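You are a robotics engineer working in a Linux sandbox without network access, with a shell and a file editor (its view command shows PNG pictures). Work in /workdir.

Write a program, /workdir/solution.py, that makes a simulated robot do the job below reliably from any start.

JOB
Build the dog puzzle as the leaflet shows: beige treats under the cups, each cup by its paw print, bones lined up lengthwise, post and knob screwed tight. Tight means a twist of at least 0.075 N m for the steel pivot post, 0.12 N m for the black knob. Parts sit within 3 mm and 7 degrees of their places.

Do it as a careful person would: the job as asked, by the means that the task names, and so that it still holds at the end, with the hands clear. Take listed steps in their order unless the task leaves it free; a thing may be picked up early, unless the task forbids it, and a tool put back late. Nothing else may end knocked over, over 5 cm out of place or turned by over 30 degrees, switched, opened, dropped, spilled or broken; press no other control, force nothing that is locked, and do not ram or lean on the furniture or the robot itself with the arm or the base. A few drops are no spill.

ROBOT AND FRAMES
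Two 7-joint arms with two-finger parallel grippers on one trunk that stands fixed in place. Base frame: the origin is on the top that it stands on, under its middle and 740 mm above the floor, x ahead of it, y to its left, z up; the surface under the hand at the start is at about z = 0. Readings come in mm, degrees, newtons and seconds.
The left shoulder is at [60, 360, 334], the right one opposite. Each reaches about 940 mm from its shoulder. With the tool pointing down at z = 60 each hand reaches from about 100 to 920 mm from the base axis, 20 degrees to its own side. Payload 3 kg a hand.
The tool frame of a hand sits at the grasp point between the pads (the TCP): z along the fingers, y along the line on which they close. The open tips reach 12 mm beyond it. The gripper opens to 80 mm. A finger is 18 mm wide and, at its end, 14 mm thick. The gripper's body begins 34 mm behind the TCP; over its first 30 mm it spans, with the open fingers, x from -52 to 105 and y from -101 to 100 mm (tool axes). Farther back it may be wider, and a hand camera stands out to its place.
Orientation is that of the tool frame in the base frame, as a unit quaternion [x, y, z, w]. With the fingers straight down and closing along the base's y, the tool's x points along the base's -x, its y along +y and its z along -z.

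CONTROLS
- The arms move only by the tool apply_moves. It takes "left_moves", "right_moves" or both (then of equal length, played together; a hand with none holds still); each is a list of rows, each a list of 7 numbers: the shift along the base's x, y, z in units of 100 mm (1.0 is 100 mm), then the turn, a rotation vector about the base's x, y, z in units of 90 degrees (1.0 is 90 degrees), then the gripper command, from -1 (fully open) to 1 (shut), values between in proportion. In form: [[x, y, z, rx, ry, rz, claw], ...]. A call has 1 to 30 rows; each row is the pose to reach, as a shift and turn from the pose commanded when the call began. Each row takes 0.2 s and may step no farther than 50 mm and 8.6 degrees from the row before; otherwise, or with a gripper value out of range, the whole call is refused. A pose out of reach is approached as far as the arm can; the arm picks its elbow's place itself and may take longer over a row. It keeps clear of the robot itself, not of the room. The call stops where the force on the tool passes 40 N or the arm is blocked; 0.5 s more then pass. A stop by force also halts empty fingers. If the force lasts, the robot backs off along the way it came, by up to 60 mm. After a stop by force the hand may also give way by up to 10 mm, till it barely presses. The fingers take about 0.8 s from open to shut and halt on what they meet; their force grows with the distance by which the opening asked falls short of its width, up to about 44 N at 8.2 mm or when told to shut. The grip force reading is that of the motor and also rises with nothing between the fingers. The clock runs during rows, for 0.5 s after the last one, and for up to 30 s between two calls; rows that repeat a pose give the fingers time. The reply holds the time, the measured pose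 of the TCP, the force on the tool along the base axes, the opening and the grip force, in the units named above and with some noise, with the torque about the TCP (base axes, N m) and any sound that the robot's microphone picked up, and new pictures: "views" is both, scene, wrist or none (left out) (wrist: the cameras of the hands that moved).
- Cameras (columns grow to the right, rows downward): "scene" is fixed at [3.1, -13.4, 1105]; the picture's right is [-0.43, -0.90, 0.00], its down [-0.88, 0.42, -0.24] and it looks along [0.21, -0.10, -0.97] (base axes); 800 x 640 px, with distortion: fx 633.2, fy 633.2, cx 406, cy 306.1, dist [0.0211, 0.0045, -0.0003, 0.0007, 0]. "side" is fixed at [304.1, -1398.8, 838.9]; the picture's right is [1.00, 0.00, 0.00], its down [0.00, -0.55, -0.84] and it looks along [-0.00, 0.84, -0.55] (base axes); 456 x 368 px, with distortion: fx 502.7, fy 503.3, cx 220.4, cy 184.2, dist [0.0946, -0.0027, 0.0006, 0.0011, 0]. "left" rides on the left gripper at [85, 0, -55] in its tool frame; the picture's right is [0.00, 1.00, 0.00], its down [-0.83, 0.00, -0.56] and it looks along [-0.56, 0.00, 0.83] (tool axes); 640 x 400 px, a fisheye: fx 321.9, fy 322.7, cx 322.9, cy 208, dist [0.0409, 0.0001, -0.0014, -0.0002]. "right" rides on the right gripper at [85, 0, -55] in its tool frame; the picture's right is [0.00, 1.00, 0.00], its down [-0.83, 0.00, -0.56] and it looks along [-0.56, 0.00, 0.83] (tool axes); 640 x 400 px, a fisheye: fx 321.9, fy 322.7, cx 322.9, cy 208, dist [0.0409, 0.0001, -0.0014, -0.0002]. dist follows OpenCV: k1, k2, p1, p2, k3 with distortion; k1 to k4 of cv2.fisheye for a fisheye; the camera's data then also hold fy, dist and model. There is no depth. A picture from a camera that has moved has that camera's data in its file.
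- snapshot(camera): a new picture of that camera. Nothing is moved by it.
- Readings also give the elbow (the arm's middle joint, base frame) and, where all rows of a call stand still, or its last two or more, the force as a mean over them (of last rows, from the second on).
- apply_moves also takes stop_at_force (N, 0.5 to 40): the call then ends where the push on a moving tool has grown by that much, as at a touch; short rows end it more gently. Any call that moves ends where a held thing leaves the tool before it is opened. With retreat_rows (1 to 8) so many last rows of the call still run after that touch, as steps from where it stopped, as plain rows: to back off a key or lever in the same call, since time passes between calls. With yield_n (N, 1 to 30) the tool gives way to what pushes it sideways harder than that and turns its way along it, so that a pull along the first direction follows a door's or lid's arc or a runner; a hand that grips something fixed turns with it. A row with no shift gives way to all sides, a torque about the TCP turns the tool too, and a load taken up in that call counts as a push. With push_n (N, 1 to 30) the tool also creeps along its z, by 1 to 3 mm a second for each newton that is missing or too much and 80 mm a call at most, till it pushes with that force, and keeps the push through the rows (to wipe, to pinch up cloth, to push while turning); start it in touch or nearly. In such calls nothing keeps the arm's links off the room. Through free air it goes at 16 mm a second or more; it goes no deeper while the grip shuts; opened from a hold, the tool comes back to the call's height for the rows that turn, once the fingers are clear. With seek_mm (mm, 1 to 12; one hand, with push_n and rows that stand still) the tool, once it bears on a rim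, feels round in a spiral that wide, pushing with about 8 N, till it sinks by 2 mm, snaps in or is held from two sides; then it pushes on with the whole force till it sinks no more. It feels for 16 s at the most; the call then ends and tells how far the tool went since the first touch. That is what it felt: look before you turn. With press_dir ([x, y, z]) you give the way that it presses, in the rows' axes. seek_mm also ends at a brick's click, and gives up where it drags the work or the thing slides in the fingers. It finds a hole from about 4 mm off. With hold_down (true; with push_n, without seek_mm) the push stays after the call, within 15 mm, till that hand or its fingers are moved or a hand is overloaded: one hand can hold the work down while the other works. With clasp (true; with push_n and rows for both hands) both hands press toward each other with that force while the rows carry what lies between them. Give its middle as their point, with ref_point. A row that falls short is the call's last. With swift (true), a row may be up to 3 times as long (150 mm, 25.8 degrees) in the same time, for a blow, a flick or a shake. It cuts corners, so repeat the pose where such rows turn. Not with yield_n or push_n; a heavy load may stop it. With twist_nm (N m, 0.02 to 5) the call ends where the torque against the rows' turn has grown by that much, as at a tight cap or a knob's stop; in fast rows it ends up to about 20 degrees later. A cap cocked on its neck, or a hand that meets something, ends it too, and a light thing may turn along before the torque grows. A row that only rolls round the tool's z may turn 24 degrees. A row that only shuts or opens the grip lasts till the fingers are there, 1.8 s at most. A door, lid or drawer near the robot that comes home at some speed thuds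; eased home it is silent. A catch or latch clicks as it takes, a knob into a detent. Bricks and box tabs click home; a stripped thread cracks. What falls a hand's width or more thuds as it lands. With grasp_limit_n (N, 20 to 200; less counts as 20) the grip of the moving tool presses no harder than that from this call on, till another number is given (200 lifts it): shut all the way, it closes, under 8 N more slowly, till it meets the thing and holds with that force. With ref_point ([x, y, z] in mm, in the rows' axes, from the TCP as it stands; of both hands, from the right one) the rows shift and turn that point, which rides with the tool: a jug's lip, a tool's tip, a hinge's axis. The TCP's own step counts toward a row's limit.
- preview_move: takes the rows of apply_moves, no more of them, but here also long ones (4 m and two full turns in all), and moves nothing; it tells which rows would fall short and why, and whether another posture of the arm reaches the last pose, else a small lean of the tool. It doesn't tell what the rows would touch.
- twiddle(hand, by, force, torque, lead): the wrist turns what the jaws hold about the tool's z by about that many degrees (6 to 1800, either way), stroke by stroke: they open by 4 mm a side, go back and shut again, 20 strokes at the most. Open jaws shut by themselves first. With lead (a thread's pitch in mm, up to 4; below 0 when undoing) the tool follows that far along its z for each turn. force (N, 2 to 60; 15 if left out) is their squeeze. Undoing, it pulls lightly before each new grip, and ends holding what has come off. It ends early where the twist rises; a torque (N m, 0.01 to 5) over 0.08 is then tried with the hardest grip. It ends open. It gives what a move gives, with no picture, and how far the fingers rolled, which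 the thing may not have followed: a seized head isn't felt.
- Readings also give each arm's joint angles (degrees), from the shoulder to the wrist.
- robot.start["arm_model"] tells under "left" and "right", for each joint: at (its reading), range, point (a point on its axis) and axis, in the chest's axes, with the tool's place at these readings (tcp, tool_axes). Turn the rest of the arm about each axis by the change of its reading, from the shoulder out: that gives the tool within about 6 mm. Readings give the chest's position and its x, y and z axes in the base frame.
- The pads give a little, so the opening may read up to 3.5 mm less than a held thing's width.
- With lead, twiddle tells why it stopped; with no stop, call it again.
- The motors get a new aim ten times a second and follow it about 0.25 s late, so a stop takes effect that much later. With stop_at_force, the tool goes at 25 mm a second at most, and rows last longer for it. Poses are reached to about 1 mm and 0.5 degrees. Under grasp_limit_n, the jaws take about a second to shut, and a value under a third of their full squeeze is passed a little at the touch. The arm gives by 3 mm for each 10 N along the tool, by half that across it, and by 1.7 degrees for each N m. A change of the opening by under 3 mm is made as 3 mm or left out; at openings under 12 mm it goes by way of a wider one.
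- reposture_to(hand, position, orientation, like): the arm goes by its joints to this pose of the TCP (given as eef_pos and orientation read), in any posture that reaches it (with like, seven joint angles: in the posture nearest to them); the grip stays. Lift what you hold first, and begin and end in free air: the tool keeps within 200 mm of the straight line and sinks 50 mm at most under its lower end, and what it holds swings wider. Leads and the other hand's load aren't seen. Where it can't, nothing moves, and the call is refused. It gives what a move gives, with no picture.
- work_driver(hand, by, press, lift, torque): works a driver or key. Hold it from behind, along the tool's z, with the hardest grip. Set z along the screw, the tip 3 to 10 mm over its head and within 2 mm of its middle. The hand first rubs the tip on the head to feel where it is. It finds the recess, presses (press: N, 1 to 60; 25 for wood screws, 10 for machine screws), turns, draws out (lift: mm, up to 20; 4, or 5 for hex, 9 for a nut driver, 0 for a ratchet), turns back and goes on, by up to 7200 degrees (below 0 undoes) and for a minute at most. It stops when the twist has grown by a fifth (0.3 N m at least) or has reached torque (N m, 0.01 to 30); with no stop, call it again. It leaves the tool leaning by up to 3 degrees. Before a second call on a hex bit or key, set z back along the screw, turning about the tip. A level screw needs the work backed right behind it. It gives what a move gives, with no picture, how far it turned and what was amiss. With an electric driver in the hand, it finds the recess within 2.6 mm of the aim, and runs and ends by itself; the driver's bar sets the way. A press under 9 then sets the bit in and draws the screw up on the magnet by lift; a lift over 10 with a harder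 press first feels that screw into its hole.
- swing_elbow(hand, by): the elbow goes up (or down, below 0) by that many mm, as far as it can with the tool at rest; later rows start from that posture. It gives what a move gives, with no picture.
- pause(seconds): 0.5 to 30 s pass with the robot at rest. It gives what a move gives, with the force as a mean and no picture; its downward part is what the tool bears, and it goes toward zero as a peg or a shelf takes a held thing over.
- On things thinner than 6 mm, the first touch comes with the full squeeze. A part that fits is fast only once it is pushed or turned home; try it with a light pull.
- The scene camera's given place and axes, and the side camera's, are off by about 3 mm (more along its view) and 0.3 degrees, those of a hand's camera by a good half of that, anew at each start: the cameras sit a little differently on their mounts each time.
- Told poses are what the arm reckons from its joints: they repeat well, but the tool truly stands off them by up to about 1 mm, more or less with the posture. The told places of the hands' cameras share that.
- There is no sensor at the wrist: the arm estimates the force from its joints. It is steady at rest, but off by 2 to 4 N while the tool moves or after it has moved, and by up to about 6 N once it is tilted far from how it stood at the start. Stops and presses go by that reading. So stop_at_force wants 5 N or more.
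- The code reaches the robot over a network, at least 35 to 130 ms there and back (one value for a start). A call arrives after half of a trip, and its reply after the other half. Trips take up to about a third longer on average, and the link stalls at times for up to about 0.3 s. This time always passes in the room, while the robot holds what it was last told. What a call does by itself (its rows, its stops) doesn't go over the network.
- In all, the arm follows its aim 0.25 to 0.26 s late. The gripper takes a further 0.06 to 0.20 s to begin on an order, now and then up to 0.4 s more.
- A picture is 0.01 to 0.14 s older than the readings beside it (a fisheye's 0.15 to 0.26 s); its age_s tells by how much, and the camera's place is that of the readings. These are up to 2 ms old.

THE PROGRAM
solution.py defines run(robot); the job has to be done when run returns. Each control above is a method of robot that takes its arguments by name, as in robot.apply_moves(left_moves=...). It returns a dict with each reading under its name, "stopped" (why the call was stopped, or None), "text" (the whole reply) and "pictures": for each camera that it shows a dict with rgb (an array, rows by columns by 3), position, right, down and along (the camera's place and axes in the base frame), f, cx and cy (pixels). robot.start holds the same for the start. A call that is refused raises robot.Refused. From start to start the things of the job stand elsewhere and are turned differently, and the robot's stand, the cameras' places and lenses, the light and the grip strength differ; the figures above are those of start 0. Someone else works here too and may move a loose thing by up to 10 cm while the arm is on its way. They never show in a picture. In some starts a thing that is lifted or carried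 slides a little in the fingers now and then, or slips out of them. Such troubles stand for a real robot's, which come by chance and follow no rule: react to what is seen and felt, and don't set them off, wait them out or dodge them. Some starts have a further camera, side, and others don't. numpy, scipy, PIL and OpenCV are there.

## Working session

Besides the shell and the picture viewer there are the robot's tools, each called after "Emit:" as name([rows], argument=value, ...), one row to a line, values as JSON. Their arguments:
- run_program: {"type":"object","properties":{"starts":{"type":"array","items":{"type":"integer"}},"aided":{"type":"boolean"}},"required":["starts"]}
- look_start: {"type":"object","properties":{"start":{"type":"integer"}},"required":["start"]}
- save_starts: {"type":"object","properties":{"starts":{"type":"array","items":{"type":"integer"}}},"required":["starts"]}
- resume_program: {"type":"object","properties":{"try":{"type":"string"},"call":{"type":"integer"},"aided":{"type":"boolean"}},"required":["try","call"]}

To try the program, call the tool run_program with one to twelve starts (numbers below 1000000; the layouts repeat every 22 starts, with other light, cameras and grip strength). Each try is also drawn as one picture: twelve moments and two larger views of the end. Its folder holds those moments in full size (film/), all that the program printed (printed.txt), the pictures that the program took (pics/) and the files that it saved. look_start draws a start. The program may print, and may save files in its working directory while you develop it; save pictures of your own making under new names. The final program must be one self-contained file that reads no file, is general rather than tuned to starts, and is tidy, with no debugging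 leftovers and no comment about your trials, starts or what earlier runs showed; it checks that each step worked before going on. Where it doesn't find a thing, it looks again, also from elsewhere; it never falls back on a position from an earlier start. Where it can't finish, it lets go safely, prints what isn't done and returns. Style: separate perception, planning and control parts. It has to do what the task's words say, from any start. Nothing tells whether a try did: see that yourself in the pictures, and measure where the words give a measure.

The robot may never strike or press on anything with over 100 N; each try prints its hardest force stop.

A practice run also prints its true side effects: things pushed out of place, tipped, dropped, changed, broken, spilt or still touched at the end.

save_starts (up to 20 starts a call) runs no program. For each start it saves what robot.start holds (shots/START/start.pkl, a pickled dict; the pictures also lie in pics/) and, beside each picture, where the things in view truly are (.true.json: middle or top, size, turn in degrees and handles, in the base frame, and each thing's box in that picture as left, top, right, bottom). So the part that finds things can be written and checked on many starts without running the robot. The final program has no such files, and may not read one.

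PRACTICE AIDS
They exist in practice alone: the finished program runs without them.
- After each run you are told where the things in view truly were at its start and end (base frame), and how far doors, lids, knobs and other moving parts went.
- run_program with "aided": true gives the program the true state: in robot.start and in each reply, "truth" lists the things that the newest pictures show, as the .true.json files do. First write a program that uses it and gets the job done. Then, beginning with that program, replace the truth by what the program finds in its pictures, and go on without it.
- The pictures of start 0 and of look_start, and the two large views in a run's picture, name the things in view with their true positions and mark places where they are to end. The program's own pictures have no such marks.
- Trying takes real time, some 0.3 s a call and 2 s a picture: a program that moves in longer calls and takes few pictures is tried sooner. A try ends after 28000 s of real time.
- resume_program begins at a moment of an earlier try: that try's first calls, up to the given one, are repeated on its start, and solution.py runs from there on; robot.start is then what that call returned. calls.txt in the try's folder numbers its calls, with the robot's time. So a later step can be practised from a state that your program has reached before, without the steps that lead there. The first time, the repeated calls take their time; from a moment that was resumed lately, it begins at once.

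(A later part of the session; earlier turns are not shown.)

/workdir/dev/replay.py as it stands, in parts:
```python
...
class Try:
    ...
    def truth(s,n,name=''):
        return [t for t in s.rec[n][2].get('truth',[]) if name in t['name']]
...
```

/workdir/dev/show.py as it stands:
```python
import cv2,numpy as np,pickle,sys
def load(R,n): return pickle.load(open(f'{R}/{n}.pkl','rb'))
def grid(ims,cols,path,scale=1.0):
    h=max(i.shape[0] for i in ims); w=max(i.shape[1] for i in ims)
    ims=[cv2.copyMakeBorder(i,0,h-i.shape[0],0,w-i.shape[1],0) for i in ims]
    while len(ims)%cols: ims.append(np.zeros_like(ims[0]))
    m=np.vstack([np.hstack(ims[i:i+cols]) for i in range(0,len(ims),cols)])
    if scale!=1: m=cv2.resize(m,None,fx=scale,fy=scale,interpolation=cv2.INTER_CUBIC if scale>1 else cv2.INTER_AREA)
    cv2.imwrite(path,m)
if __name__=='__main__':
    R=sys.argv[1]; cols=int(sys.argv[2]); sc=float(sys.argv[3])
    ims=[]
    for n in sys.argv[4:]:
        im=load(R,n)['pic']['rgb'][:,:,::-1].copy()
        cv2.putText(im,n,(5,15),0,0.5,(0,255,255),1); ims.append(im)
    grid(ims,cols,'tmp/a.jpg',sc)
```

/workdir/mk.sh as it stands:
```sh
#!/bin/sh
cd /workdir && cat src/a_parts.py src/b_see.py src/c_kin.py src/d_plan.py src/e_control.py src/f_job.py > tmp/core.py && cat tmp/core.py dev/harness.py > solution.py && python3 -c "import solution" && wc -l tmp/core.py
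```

```bash
cd /workdir && ./mk.sh && cat dev/replay.py && cat dev/t_plan.py
```

```text
1575 tmp/core.py
"""Offline access to a try: rec(R)[n] = (name, kwargs, reply) of call n; view(R,n,side) builds a View."""
import sys,glob,pickle,os,re; sys.path.insert(0,'/workdir/dev'); sys.path.insert(0,'/workdir')
import numpy as np, cv2
src=open('/workdir/tmp/core.py').read()
def note(*a): print(*[np.round(v,2) if isinstance(v,(np.ndarray,float)) else v for v in a])
exec(src)
from show import grid
np.set_printoptions(precision=2,suppress=True,linewidth=190)
class Try:
    def __init__(s,R):
        s.R=glob.glob(f'/workdir/runs/{R}*')[0]; s.rec=pickle.load(open(s.R+'/rec.pkl','rb')); s.log=open(s.R+'/log.txt').read().split('\n')
        s.files={}; cnt={}
        fs={c:sorted(glob.glob(f'{s.R}/pics/*_{c}.png'),key=lambda f:int(os.path.basename(f).split('_')[0])) for c in('left','right','scene','side')}
        for n,(name,kw,rep) in enumerate(s.rec):
            if isinstance(rep,dict):
                for c in rep.get('pictures',{}):
                    k=cnt.get(c,0); cnt[c]=k+1
                    if k<len(fs[c]): s.files[n,c]=fs[c][k]
        s.mount={}; s.cast={}
        for l in s.log:
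            m=re.search(r'calib (\w+) \[([^\]]*)\]',l)
            if m: s.mount[m[1]]=np.array(m[2].split(),float)
    def reply(s,n):
        rep=dict(s.rec[n][2]); rep['pictures']={c:dict(p,rgb=cv2.imread(s.files[n,c])[:,:,::-1].copy()) for c,p in rep.get('pictures',{}).items()}
        return rep
    def robot(s):
        class Rb: start=s.rec[0][2]; Refused=KeyError
        return Rb
    def body(s,n):
        b=Body(s.robot()); b.readings=s.reply(n)
        for a in b.arms: a.aim=a.pose; a.mount=s.mount.get(a.side,NO_MOUNT_ERROR)
        return b
    def arm(s,n,side=None):
        b=s.body(n); side=side or [c for c in b.readings['pictures'] if c in('left','right')][0]
        a=b.arms[side=='right']
        if side not in s.cast:
            k=min(k for k,c in s.files if c==side and k>0); a0=s.body(k).arms[side=='right']; s.cast[side]=a0.last_view().cast
        a.cast=s.cast[side]; return a
    def view(s,n,side=None):
        a=s.arm(n,side); v=a.last_view(); v.rgb=a.body.readings['pictures'][a.side]['rgb']; return v
    def truth(s,n,name=''):
        return [t for t in s.rec[n][2].get('truth',[]) if name in t['name']]
    def calls(s,pat): return [int(l.split()[0][1:]) for l in s.log if re.search(pat,l) and l.startswith('#')]
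def crop(v,pts,size=400,m=12,marks=None,mask=False):
    uv=v.project(pts); uv=np.clip(uv,0,(639,399))
    lo=np.maximum(uv.min(0).astype(int)-m,0); hi=uv.max(0).astype(int)+m
    S=size/max(hi-lo); rgb=v.rgb.astype(np.float32)
    if mask: rgb=rgb*(0.6+0.4*(v.clear==FAR)[...,None])
    im=cv2.resize(rgb[lo[1]:hi[1],lo[0]:hi[0],::-1],None,fx=S,fy=S,interpolation=cv2.INTER_CUBIC)
    im=np.clip(im*min(3,235/np.percentile(im,99.5)),0,255).astype(np.uint8)
    for k,mk in enumerate(marks or []):
        for p in (v.project(mk)-lo+.5)*S-.5: cv2.circle(im,(int(round(p[0])),int(round(p[1]))),1,[(255,0,255),(0,255,0),(255,255,0)][k],-1)
    return im
def edges_of(v,shape,pose): return carry(pose,v.visible_edges(shape,pose)[0][:,:3])
def full(v,mask=True): return (v.rgb[:,:,::-1]*((0.55+0.45*(v.clear==FAR)[...,None]) if mask else 1)).astype(np.uint8)
"""Offline planning over the 22 layouts, from the true places (the untold parts are found in the scene picture or guessed)."""
import sys; sys.path.insert(0,'dev')
from replay import *
import json,time
KN={k.name.split()[0]:k for k in (BEIGE,BROWN,*CUPS,ORANGE,TEAL,WHITE)}
def layout(s):
    T={}
    for f in glob.glob(f'shots/{s}/pics/*.true.json'):
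        for t in json.load(open(f))['things']: T[(t['name'],tuple(t['centre']))]=t
    parts=[]
    for (n,c),t in T.items():
        if 'board' in n: b=upright((c[0],c[1],0),t['yaw'])
        else: parts.append(Part(KN[n.split()[0]],upright((c[0],c[1],0),t['yaw'])))
    return b,parts
def make(s):
    st=pickle.load(open(f'shots/{s}/start.pkl','rb'))
    class Rb: start=st; Refused=KeyError
    B=Builder(Rb); b,parts=layout(s); by=b[1,3]
    foot=np.array([(533,y) for y in np.arange(by-535,by-95,10)]); leaf=np.vstack([lifted(foot+(z*.53,0),z) for z in np.arange(0,275,15)])
    B.world=W=World(b,max(448,by+660),leaf)
    v=B.body.view(st['pictures']['scene']); W.observe(v)
    extra=[p for k in (BLOCK,SPACER,COLLAR,KNOB) for p in W.best(k) if not any(overlap(p,q) for q in parts)]
    W.loose=parts+extra
    r=dict(st)
    for a in B.arms:
        a.aim=PARKED[a.side]; r[a.side+'_joint angles']=a.parked_posture
    B.body.readings=r
    return B
if __name__=='__main__':
  for s in map(int,sys.argv[1:]):
    B=make(s); W=B.world; b=W.board; out=[]; t0=time.time()
    Arm.first_shortfall=lambda *a:None
    B.make_way=lambda a:None
    def note(*a): pass
    import replay; replay.note=note
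    def over(kind,rest): return Seat(kind,b,(0,0),POST_TOP,max(rest,LOWEST_OVER_POST-kind.tip_height),rest)
    bo,bt=Part(ORANGE,raised(b.pose,44)),Part(TEAL,raised(b.pose,65))
    seats=[Seat(BEIGE,b,w,30,27.5,14.5) for w in WELLS]+[Seat(c,b,w,30,23,23) for c,w in zip((CUPS[0],CUPS[3],CUPS[1],CUPS[2]),WELLS)]+[Seat(POST,b,(0,0),30,21.8,18.1),over(SPACER,30),over(ORANGE,44)]+[Seat(BROWN,bo,p,64,61.5,47) for p in POCKETS]+[over(TEAL,65)]+[Seat(BROWN,bt,p,85,82.5,68) for p in POCKETS]+[over(WHITE,86),over(COLLAR,101),Seat(KNOB,b,(0,0),POST_TOP,123.5,120)]
    for seat in seats:
        k=seat.kind; nm=k.name[:3]
        if not W.best(k): out.append(nm+':unseen')
        for it in range(3):
            if not W.best(k): break
            try: part,tr,stn=B.plan(W.best(k),seat.station)
            except Setback as e: out.append(f'{nm}:FAIL{origin(W.best(k)[0].pose)[:2].round()}'); break
            staged=stn.pose[2,3]<1
            if tr.cost>14 or staged or (k in(POST,KNOB) and tr.grip.pitch): out.append(f"{nm}:{tr.arm.side[0]}{tr.grip.pitch}{'L' if tr.grip.offset else ''}{'s' if abs(tr.pick.posture[2])>25 else ''}{'S' if abs(tr.place.posture[2])>25 else ''}c{tr.cost:.0f}"+(f'->{origin(stn.pose)[:2].round()}' if staged else ''))
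            W.forget(part); W.post_in_block&=k is not POST
            if not staged: break
            W.loose.append(Part(k,stn.pose))
        W.fitted.append(Part(k,seat.pose(seat.rest)))
    print(s,origin(b.pose)[:2],f'{time.time()-t0:.0f}s',*out,flush=True)
```

Emit:
run_program(starts=[10], aided=true)

```text
start 10: the program ran to its end; ended at 392 s after 188 calls; force stops 0; side effects: puzzle bone orange is still touched; picture: runs/015_start10/film.png
truly, at the start (base frame, mm): puzzle board middle [305.0, -10.0, 15.0], turned -90.0 degrees; beige dog treat middle [201.0, 206.0, 8.0], turned -42.0 degrees; red hiding cup middle [332.0, 444.0, 26.0], turned -38.0 degrees; beige dog treat middle [215.0, 321.0, 8.0], turned 99.0 degrees; blue hiding cup middle [88.0, 210.0, 26.0], turned 8.0 degrees; beige dog treat middle [325.0, 244.0, 8.0], turned -16.0 degrees; yellow hiding cup middle [588.0, 141.0, 26.0], turned -73.0 degrees; beige dog treat middle [302.0, 360.0, 8.0], turned -121.0 degrees; green hiding cup middle [402.0, 318.0, 26.0], turned -161.0 degrees; orange treat bone middle [192.0, -226.0, 11.0], turned -175.0 degrees; brown dog treat middle [403.0, 208.0, 8.0], turned 80.0 degrees; brown dog treat middle [330.0, 292.0, 8.0], turned 160.0 degrees; teal treat bone middle [281.0, -347.0, 11.0], turned 166.0 degrees; brown dog treat middle [501.0, 189.0, 8.0], turned 121.0 degrees; brown dog treat middle [576.0, 216.0, 8.0], turned 162.0 degrees; white cover bone middle [440.0, -314.0, 8.0], turned -106.0 degrees
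truly, at the end (base frame, mm): puzzle board middle [305.0, -10.0, 15.0], turned -90.0 degrees; beige dog treat middle [264.0, 111.0, 22.0], turned -56.0 degrees; red hiding cup middle [264.0, 112.0, 49.0], turned -8.0 degrees; beige dog treat middle [262.0, -133.0, 22.0], turned 144.0 degrees; blue hiding cup middle [347.0, 112.0, 49.0], turned -22.0 degrees; beige dog treat middle [346.0, 111.0, 22.0], turned -48.0 degrees; yellow hiding cup middle [263.0, -132.0, 49.0], turned -148.0 degrees; beige dog treat middle [346.0, -132.0, 22.0], turned -92.0 degrees; green hiding cup middle [346.0, -133.0, 49.0], turned -176.0 degrees; orange treat bone middle [244.0, -249.0, 11.0], turned 178.0 degrees; brown dog treat middle [403.0, 208.0, 8.0], turned 80.0 degrees; brown dog treat middle [330.0, 292.0, 8.0], turned 160.0 degrees; teal treat bone middle [281.0, -347.0, 11.0], turned 166.0 degrees; brown dog treat middle [501.0, 189.0, 8.0], turned 121.0 degrees; brown dog treat middle [576.0, 216.0, 8.0], turned 162.0 degrees; white cover bone middle [440.0, -314.0, 8.0], turned -106.0 degrees
CRASH ot).build()
    ~~~~~~~~~~~~~~~~~~~~^^
  File "solution.py", line 1565, in build
    fill(self.fit(over_post(ORANGE, 44)))
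         ~~~~~~~~^^^^^^^^^^^^^^^^^^^^^^^
  File "solution.py", line 1522, in fit
    hold = self.take(transfer, part, view)
  File "solution.py", line 1434, in take
    raise Setback(f"the fingers missed the {kind.name}")
<run_path>.Setback: the fingers missed the orange bone
```

```bash
cd /workdir && cat runs/015_start10/log.txt | cut -c1-220
```

```text
#4 t8 SWING [-1.3 -0.1 0.7 0.1 0.5 0.0 -0.5] [1.0 -40.7 -0.7 13.8 -2.7 -7.0 0.1] 3.20
#11 t25 calib left [-0.5 -0.9 -3.7 -0.0 -0.1 -0.0] 0.97 [305.0 -10.9 -0.0] -89.93
#12 t28 SWING [-0.3 0.1 0.2 -0.0 0.0 0.0 -0.1] [-45.2 -24.3 -6.4 -34.8 -1.2 59.3 -59.2] 3.20
#18 t41 calib right [-0.7 -0.3 1.2 -0.0 -0.0 -0.0] 0.99 [304.8 -10.5 0.0] -90.00
#18 t41 plan beige treat [200.1 203.2 0.0] right 0.81 180.00 Grip(pitch=0, offset=0, width=25) [76.0 27.0 0.0 120.6 -0.1 32.4 -103.9] 165.00 direct
#19 t57 SWING [-1.6 -0.0 1.5 -0.0 -1.0 -0.1 0.5] [18.6 38.9 2.4 -28.1 0.7 -10.7 50.4] 16.40
#20 t59 seen [199.8 205.5 0.0] 0.89 2.34
#23 t62 bottom [199.8 205.4 0.2] 0.84 0.79 1.00 [-0.2 -0.1 16.1]
#24 t64 grip 21.90 16.90
#28 t69 held [0.5 0.1 -0.7] [-0.1 0.9 -0.0] 0.51 0.56 21.50
#28 t69 base board [-0.6 0.1 0.1] 0.00 1.00 0.45
#30 t72 lower False -0.48 [0.2 -0.0 -0.5] [1.0 0.7 1.0]
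#33 t75 rest beige treat [1.2 -1.2 -0.3] 0.00 0.70 1.00
#33 t75 plan beige treat [323.3 241.3 0.0] right 1.07 105.00 Grip(pitch=0, offset=0, width=25) [66.4 37.1 0.0 102.4 -0.0 40.6 -38.6] 75.00 direct
#35 t79 seen [324.0 244.1 0.0] 0.74 2.83
#38 t83 bottom [323.9 243.9 0.3] 0.77 0.79 1.00 [0.2 0.5 15.8]
#39 t84 grip 22.20 17.90
#43 t89 held [0.8 0.1 -0.8] [-0.0 0.8 -0.0] 0.55 0.56 22.20
#43 t89 base board [0.3 0.4 0.3] -0.00 1.00 0.45
#45 t92 lower False -0.19 [0.1 -0.2 -0.2] [1.7 -0.5 -0.2]
#48 t96 rest beige treat [-1.2 -2.5 1.2] 0.00 0.62 1.00
#48 t96 plan beige treat [214.3 321.4 0.0] right 11.26 -60.00 Grip(pitch=-38, offset=0, width=25) [78.5 39.3 -2.7 102.8 74.6 27.7 71.4] -15.00 direct
#49 t100 SWING [-1.7 -0.1 2.1 0.2 -1.4 -1.2 0.9] [22.7 19.6 -5.5 -24.9 75.7 -4.2 87.0] 4.20
#50 t101 seen [214.6 321.2 0.0] 0.58 0.29
#53 t105 bottom [214.6 321.4 0.9] 0.72 0.85 1.00 [-10.9 -0.2 14.1]
#54 t107 grip 21.70 16.10
#58 t112 held [-0.1 -0.1 -1.2] [0.0 -0.1 0.0] 0.80 0.70 21.70
#58 t112 base board [-0.5 -0.5 0.2] 0.04 0.98 0.63
#60 t115 lower False 0.45 [-0.1 -0.0 0.4] [0.5 1.2 1.9]
#63 t119 rest beige treat [-0.5 -0.8 -0.4] 0.00 0.59 1.00
#63 t119 plan beige treat [302.1 360.7 0.0] right 4.14 15.00 Grip(pitch=0, offset=0, width=25) [71.4 55.7 -0.0 68.1 0.1 56.1 56.4] 45.00 direct
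#64 t123 SWING [1.0 0.1 -1.5 -0.1 1.5 0.2 -0.6] [35.3 56.6 1.1 -88.4 -34.5 -0.2 33.9] 4.20
#65 t124 seen [302.4 360.4 0.0] 0.82 0.43
#68 t128 bottom [302.3 360.5 0.1] 0.84 0.82 1.00 [0.2 0.3 16.0]
#69 t130 grip 21.90 16.80
#73 t136 held [0.6 0.1 -0.7] [-0.0 0.9 -0.0] 0.51 0.56 21.70
#73 t136 base board [0.6 0.4 -0.4] 0.01 0.99 0.92
#75 t139 lower False -0.06 [0.3 0.9 -0.1] [-0.1 1.3 0.1]
#78 t143 rest beige treat [-0.5 -0.6 -0.5] 0.00 0.67 1.00
#78 t143 plan red cup [331.3 443.9 0.0] right 8.29 90.00 Grip(pitch=24, offset=0, width=22) [71.0 62.0 -0.7 59.3 13.9 36.7 -28.8] 120.00 direct
#79 t149 SWING [-1.6 -0.2 2.5 0.4 -2.8 -0.5 1.0] [31.4 65.8 0.5 -103.8 14.2 16.9 -22.5] 6.30
#80 t150 seen [331.3 444.0 0.0] 0.57 0.15
#83 t154 bottom [331.3 444.2 -0.1] 0.78 0.75 1.00 [19.1 -0.1 43.5]
#84 t155 grip 21.10 29.80
#88 t162 held [0.8 0.8 -0.8] [-0.2 0.4 0.0] 0.66 0.88 21.10
#88 t162 base board [-0.9 0.1 -0.2] -0.14 1.00 0.30
#90 t166 lower True -0.39 [0.7 0.1 -0.4] [0.7 1.0 0.5]
#93 t169 rest red cup [0.7 -0.0 -0.6] 0.00 0.79 1.00
#93 t169 plan blue cup [87.6 210.3 0.0] right 4.96 120.00 Grip(pitch=16, offset=0, width=22) [97.2 20.4 -8.6 130.1 35.3 19.2 -62.9] 90.00 direct
#94 t172 SWING [-4.2 -0.2 4.0 0.2 -2.6 -0.7 1.9] [31.4 10.2 -8.8 -9.2 -17.4 -5.7 38.5] 2.30
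#95 t173 seen [87.5 210.4 0.0] 0.56 0.13
#98 t177 bottom [87.1 210.9 -0.6] 0.83 0.81 1.00 [12.6 0.1 46.0]
#99 t178 grip 21.10 30.20
#104 t184 held [-0.0 0.5 0.5] [-0.2 0.2 0.0] 0.81 0.84 21.10
#104 t184 base board [0.5 0.1 0.3] 0.08 0.99 0.36
#106 t188 lower True -0.44 [0.1 1.3 -0.4] [1.0 0.8 -0.4]
#109 t191 rest blue cup [0.2 -0.6 -0.5] 0.00 0.85 1.00
#109 t191 plan yellow cup [586.0 140.3 0.0] left 3.41 -15.00 Grip(pitch=0, offset=0, width=22) [22.7 22.1 0.0 123.1 -0.0 34.8 7.7] -90.00 direct
#112 t198 SWING [-1.7 0.2 1.5 -0.0 -0.7 -0.1 0.5] [17.9 55.2 -0.3 12.4 -0.1 -67.6 2.7] 3.20
#113 t200 seen [587.5 141.1 0.0] 0.65 1.67
#116 t204 bottom [587.8 141.2 -0.4] 0.83 0.85 0.97 [-0.2 0.4 45.6]
#117 t205 grip 20.90 29.80
#121 t210 held [0.7 -0.1 -0.5] [0.2 0.3 0.0] 0.75 0.78 20.90
#121 t210 base board [0.2 -1.0 0.2] 0.06 1.00 0.42
#123 t214 lower False -0.89 [0.5 -0.4 -0.9] [-2.4 1.1 6.7]
#126 t218 rest yellow cup [0.6 -0.3 -0.7] 0.00 0.69 1.00
#126 t218 plan green cup [401.6 317.2 0.0] left 3.66 -0.00 Grip(pitch=-8, offset=0, width=22) [8.2 -5.0 -1.2 161.0 1.6 31.9 5.5] -15.00 direct
#127 t221 SWING [0.2 -0.1 -0.3 0.2 -0.2 -0.2 0.2] [-58.4 -19.5 -2.1 29.7 1.9 -2.0 27.6] 3.20
#128 t222 seen [402.2 317.3 0.0] 0.73 0.60
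#131 t226 bottom [402.6 317.5 -0.9] 0.84 0.88 0.95 [-7.4 0.7 46.7]
#132 t227 grip 20.90 29.40
#135 t233 SWING [-1.5 -0.1 1.4 0.2 -0.9 -0.4 0.6] [50.9 26.3 0.7 -42.8 6.5 14.6 32.1] 3.00
#136 t235 held [-0.1 0.1 -0.6] [0.0 0.2 0.0] 0.86 0.78 20.90
#136 t235 base board [-0.7 -0.5 -0.4] 0.00 0.99 0.50
#138 t238 lower True -0.99 [0.3 0.0 -1.0] [-0.4 1.6 1.5]
#141 t242 rest green cup [0.3 -0.1 -0.8] 0.00 0.69 1.00
#141 t242 plan post [448.9 -125.0 6.2] left 0.55 -15.00 Grip(pitch=0, offset=0, width=12) [51.3 24.3 -0.0 111.1 0.0 44.6 36.2] -15.00 direct
#143 t245 seen [448.9 -125.0 6.2] 1.00 0.00
#146 t248 post [449.5 -124.9 4.4] 0.58 [448.9 -125.5 88.4] 0.69
#149 t253 grip 12.00 30.10
#153 t258 held [1.2 -0.2 1.1] [-0.2 -1.2 0.0] 0.84 0.97 12.00
#153 t258 base board [1.0 0.4 0.3] -0.02 0.95 0.70
#155 t262 lower True -0.43 [-0.3 0.7 -0.4] [-0.9 -0.9 1.9]
#158 t303 twiddle False 720.00 None [305.0 -10.1 103.6] 164.26
#159 t344 twiddle True 350.00 the twist at the wrist rose to the torque asked for [305.6 -9.8 102.1] -133.08
#162 t348 rest post [-0.7 -0.8 -2.4] 0.00 0.64 1.00
#162 t348 plan spacer [154.8 103.0 0.0] right 3.70 60.00 Grip(pitch=0, offset=0, width=32) [78.5 14.6 -0.0 142.5 0.1 22.9 18.4] 60.00 direct
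#166 t356 seen [154.6 105.6 0.0] 0.88 2.65
#169 t360 bottom [154.5 105.8 -0.1] 0.96 0.96 1.00 [-0.4 0.4 15.3]
#170 t361 grip 30.60 29.30
#175 t367 held [0.4 0.3 -0.4] [-0.0 -0.6 -0.0] 0.90 0.77 30.60
#175 t367 base board [-0.3 0.7 -0.0] -0.09 0.99 0.48
#177 t373 lower False 0.22 [0.6 0.2 0.2] [-0.5 0.1 0.1]
#180 t377 rest spacer [0.2 0.2 -0.6] 0.00 0.75 1.00
#180 t377 plan orange bone [192.1 -227.7 0.0] left 4.08 -175.06 Grip(pitch=0, offset=0, width=34) [77.3 29.6 0.0 115.7 -0.1 34.6 -97.7] -90.05 direct
#182 t382 SWING [-0.5 0.0 0.5 -0.2 -0.1 0.2 0.0] [36.4 31.4 -0.1 2.6 -0.2 -33.9 -51.1] 2.80
#184 t387 seen [191.9 -226.9 0.0] 0.77 0.76
#187 t390 bottom [191.5 -227.0 -0.8] 0.52 0.12 0.76 [-0.1 0.0 17.9]
#188 t392 grip 12.70 29.20
#188 t392 CRASH Traceback (most recent call last):
  File "solution.py", line 1612, in run
    try: _run(_Rec(robot))
         ~~~~^^^^^^^^^^^^^
  File "solution.py", line 1575, in run
    Builder(robot).build()
    ~~~~~~~~~~~~~~~~~~~~^^
  File "solution.py", line 1565, in build
    fill(self.fit(over_post(ORANGE, 44)))
         ~~~~~~~~^^^^^^^^^^^^^^^^^^^^^^^
  File "solution.py", line 1522, in fit
    hold = self.take(transfer, part, view)
  File "solution.py", line 1434, in take
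    raise Setback(f"the fingers missed the {kind.name}")
<run_path>.Setback: the fingers missed the orange bone

#188 t392 END real 339.03 cpu 34.14
```

View /workdir/runs/015_start10/film.png

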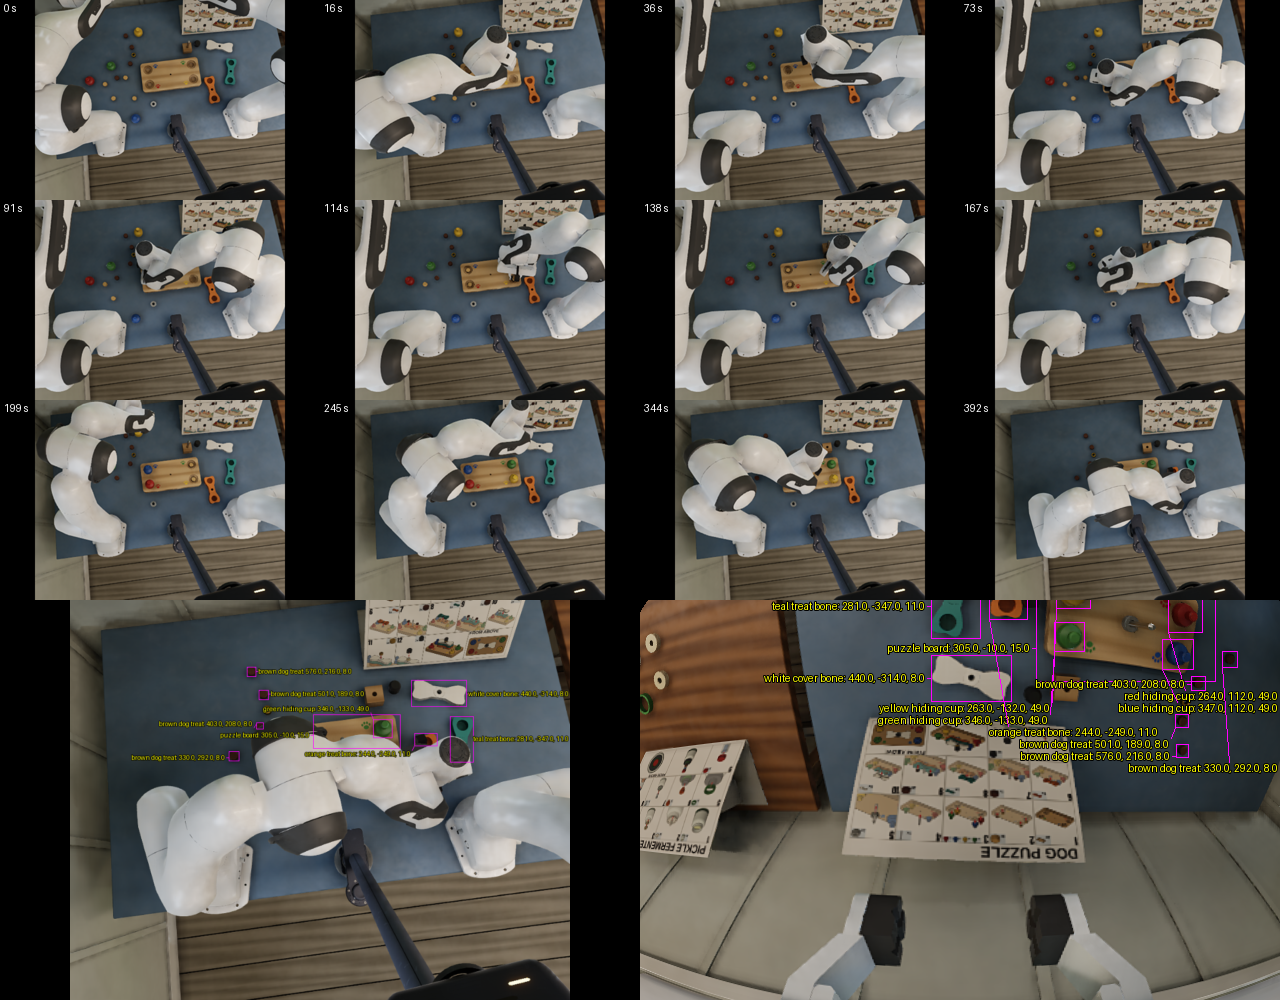

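```bash
cd /workdir && head -30 runs/015_start10/calls.txt | cut -c1-150; tail -3 runs/015_start10/calls.txt | cut -c1-150; python3 - <<'E'
import sys; sys.path.insert(0,'dev')
from replay import *
T=Try('015_start10')
for n in (184,186,187,188): print(n,T.rec[n][0],T.rec[n][2].get('time_s'),[(t['centre'],t['yaw']) for t in T.truth(n,'orange')])
print(T.truth(184,'orange'))
print(T.rec[159][2]['text'][:1500])
print([k for k in T.rec[159][2]])
E
```

```text
1 1.2 s apply_moves
2 3.2 s apply_moves
3 5.1 s apply_moves
4 8.3 s reposture_to
5 10.2 s reposture_to
6 14.8 s reposture_to
7 15.9 s apply_moves
8 19.4 s reposture_to
9 20.6 s apply_moves
10 24.0 s reposture_to
11 25.1 s apply_moves
12 28.3 s reposture_to
13 30.5 s reposture_to
14 31.6 s apply_moves
15 35.1 s reposture_to
16 36.2 s apply_moves
17 39.7 s reposture_to
18 40.8 s apply_moves
19 57.2 s reposture_to
20 58.8 s apply_moves
21 59.2 s preview_move
22 60.5 s apply_moves
23 62.5 s apply_moves
24 64.3 s apply_moves
25 65.5 s apply_moves
26 66.4 s apply_moves
27 67.7 s reposture_to
28 68.8 s apply_moves
29 70.2 s apply_moves
30 71.8 s apply_moves
186 388.2 s apply_moves
187 390.4 s apply_moves
188 391.8 s apply_moves
184 apply_moves 386.6 [([192.0, -226.0, 11.0], -175.0)]
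186 apply_moves 388.2 [([243.0, -255.0, 11.0], -176.0)]
187 apply_moves 390.4 [([243.0, -255.0, 11.0], -176.0)]
188 apply_moves 391.8 [([244.0, -249.0, 11.0], 178.0)]
[{'name': 'orange treat bone', 'centre': [192.0, -226.0, 11.0], 'size': [148.0, 52.0, 21.0], 'yaw': -175.0, 'tilt': 0, 'foot_top_z': [0.0, 21.0]}]
time_s: 344.3
left_eef_pos: [305.6, -9.8, 102.1]
left_orientation: [0.917, 0.398, -0.002, 0.001]
left_wrist_force: [-1.6, 1.6, 1.8]
left_mean force: [-1.56, 1.53, 1.86]
left_torque: [-0.17, -0.27, 0.13]
left_gripper_width: 19.9
left_finger_force: 0.1
left_joint angles: [19.0, 11.7, 34.5, 147.8, -16.1, 23.3, -65.3]
left_elbow: [167.9, 273.0, 630.1]
right_eef_pos: [399.8, -330.1, 599.9]
right_orientation: [0.0, 1.0, 0.0, -0.002]
right_wrist_force: [1.2, 2.5, 0.3]
right_mean force: [1.17, 2.54, 0.33]
right_torque: [-0.18, 0.02, -0.16]
right_gripper_width: 31.9
right_finger_force: 0.1
right_joint angles: [5.1, -33.0, 0.0, 110.6, 0.0, 102.7, 5.1]
right_elbow: [-43.0, -368.8, 644.0]
chest position: [0.0, -0.1, 333.9]
chest axes: [[1.0, 0.0, 0.0], [0.0, 1.0, 0.0], [0.0, 0.0, 1.0]]
fingers rolled: 350.0
strokes: 6
stopped: the twist at the wrist rose to the torque asked for
['stopped', 'text', 'time_s', 'left_eef_pos', 'left_orientation', 'left_wrist_force', 'left_mean force', 'left_torque', 'left_gripper_width', 'left_finger_force', 'left_joint angles', 'left_elbow', 'right_eef_pos', 'right_orientation', 'right_wrist_force', 'right_mean force', 'right_torque', 'right_gripper_width', 'right_finger_force', 'right_joint angles', 'right_elbow', 'chest position', 'chest axes', 'fingers rolled', 'strokes', 'truth', 'pictures']
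```

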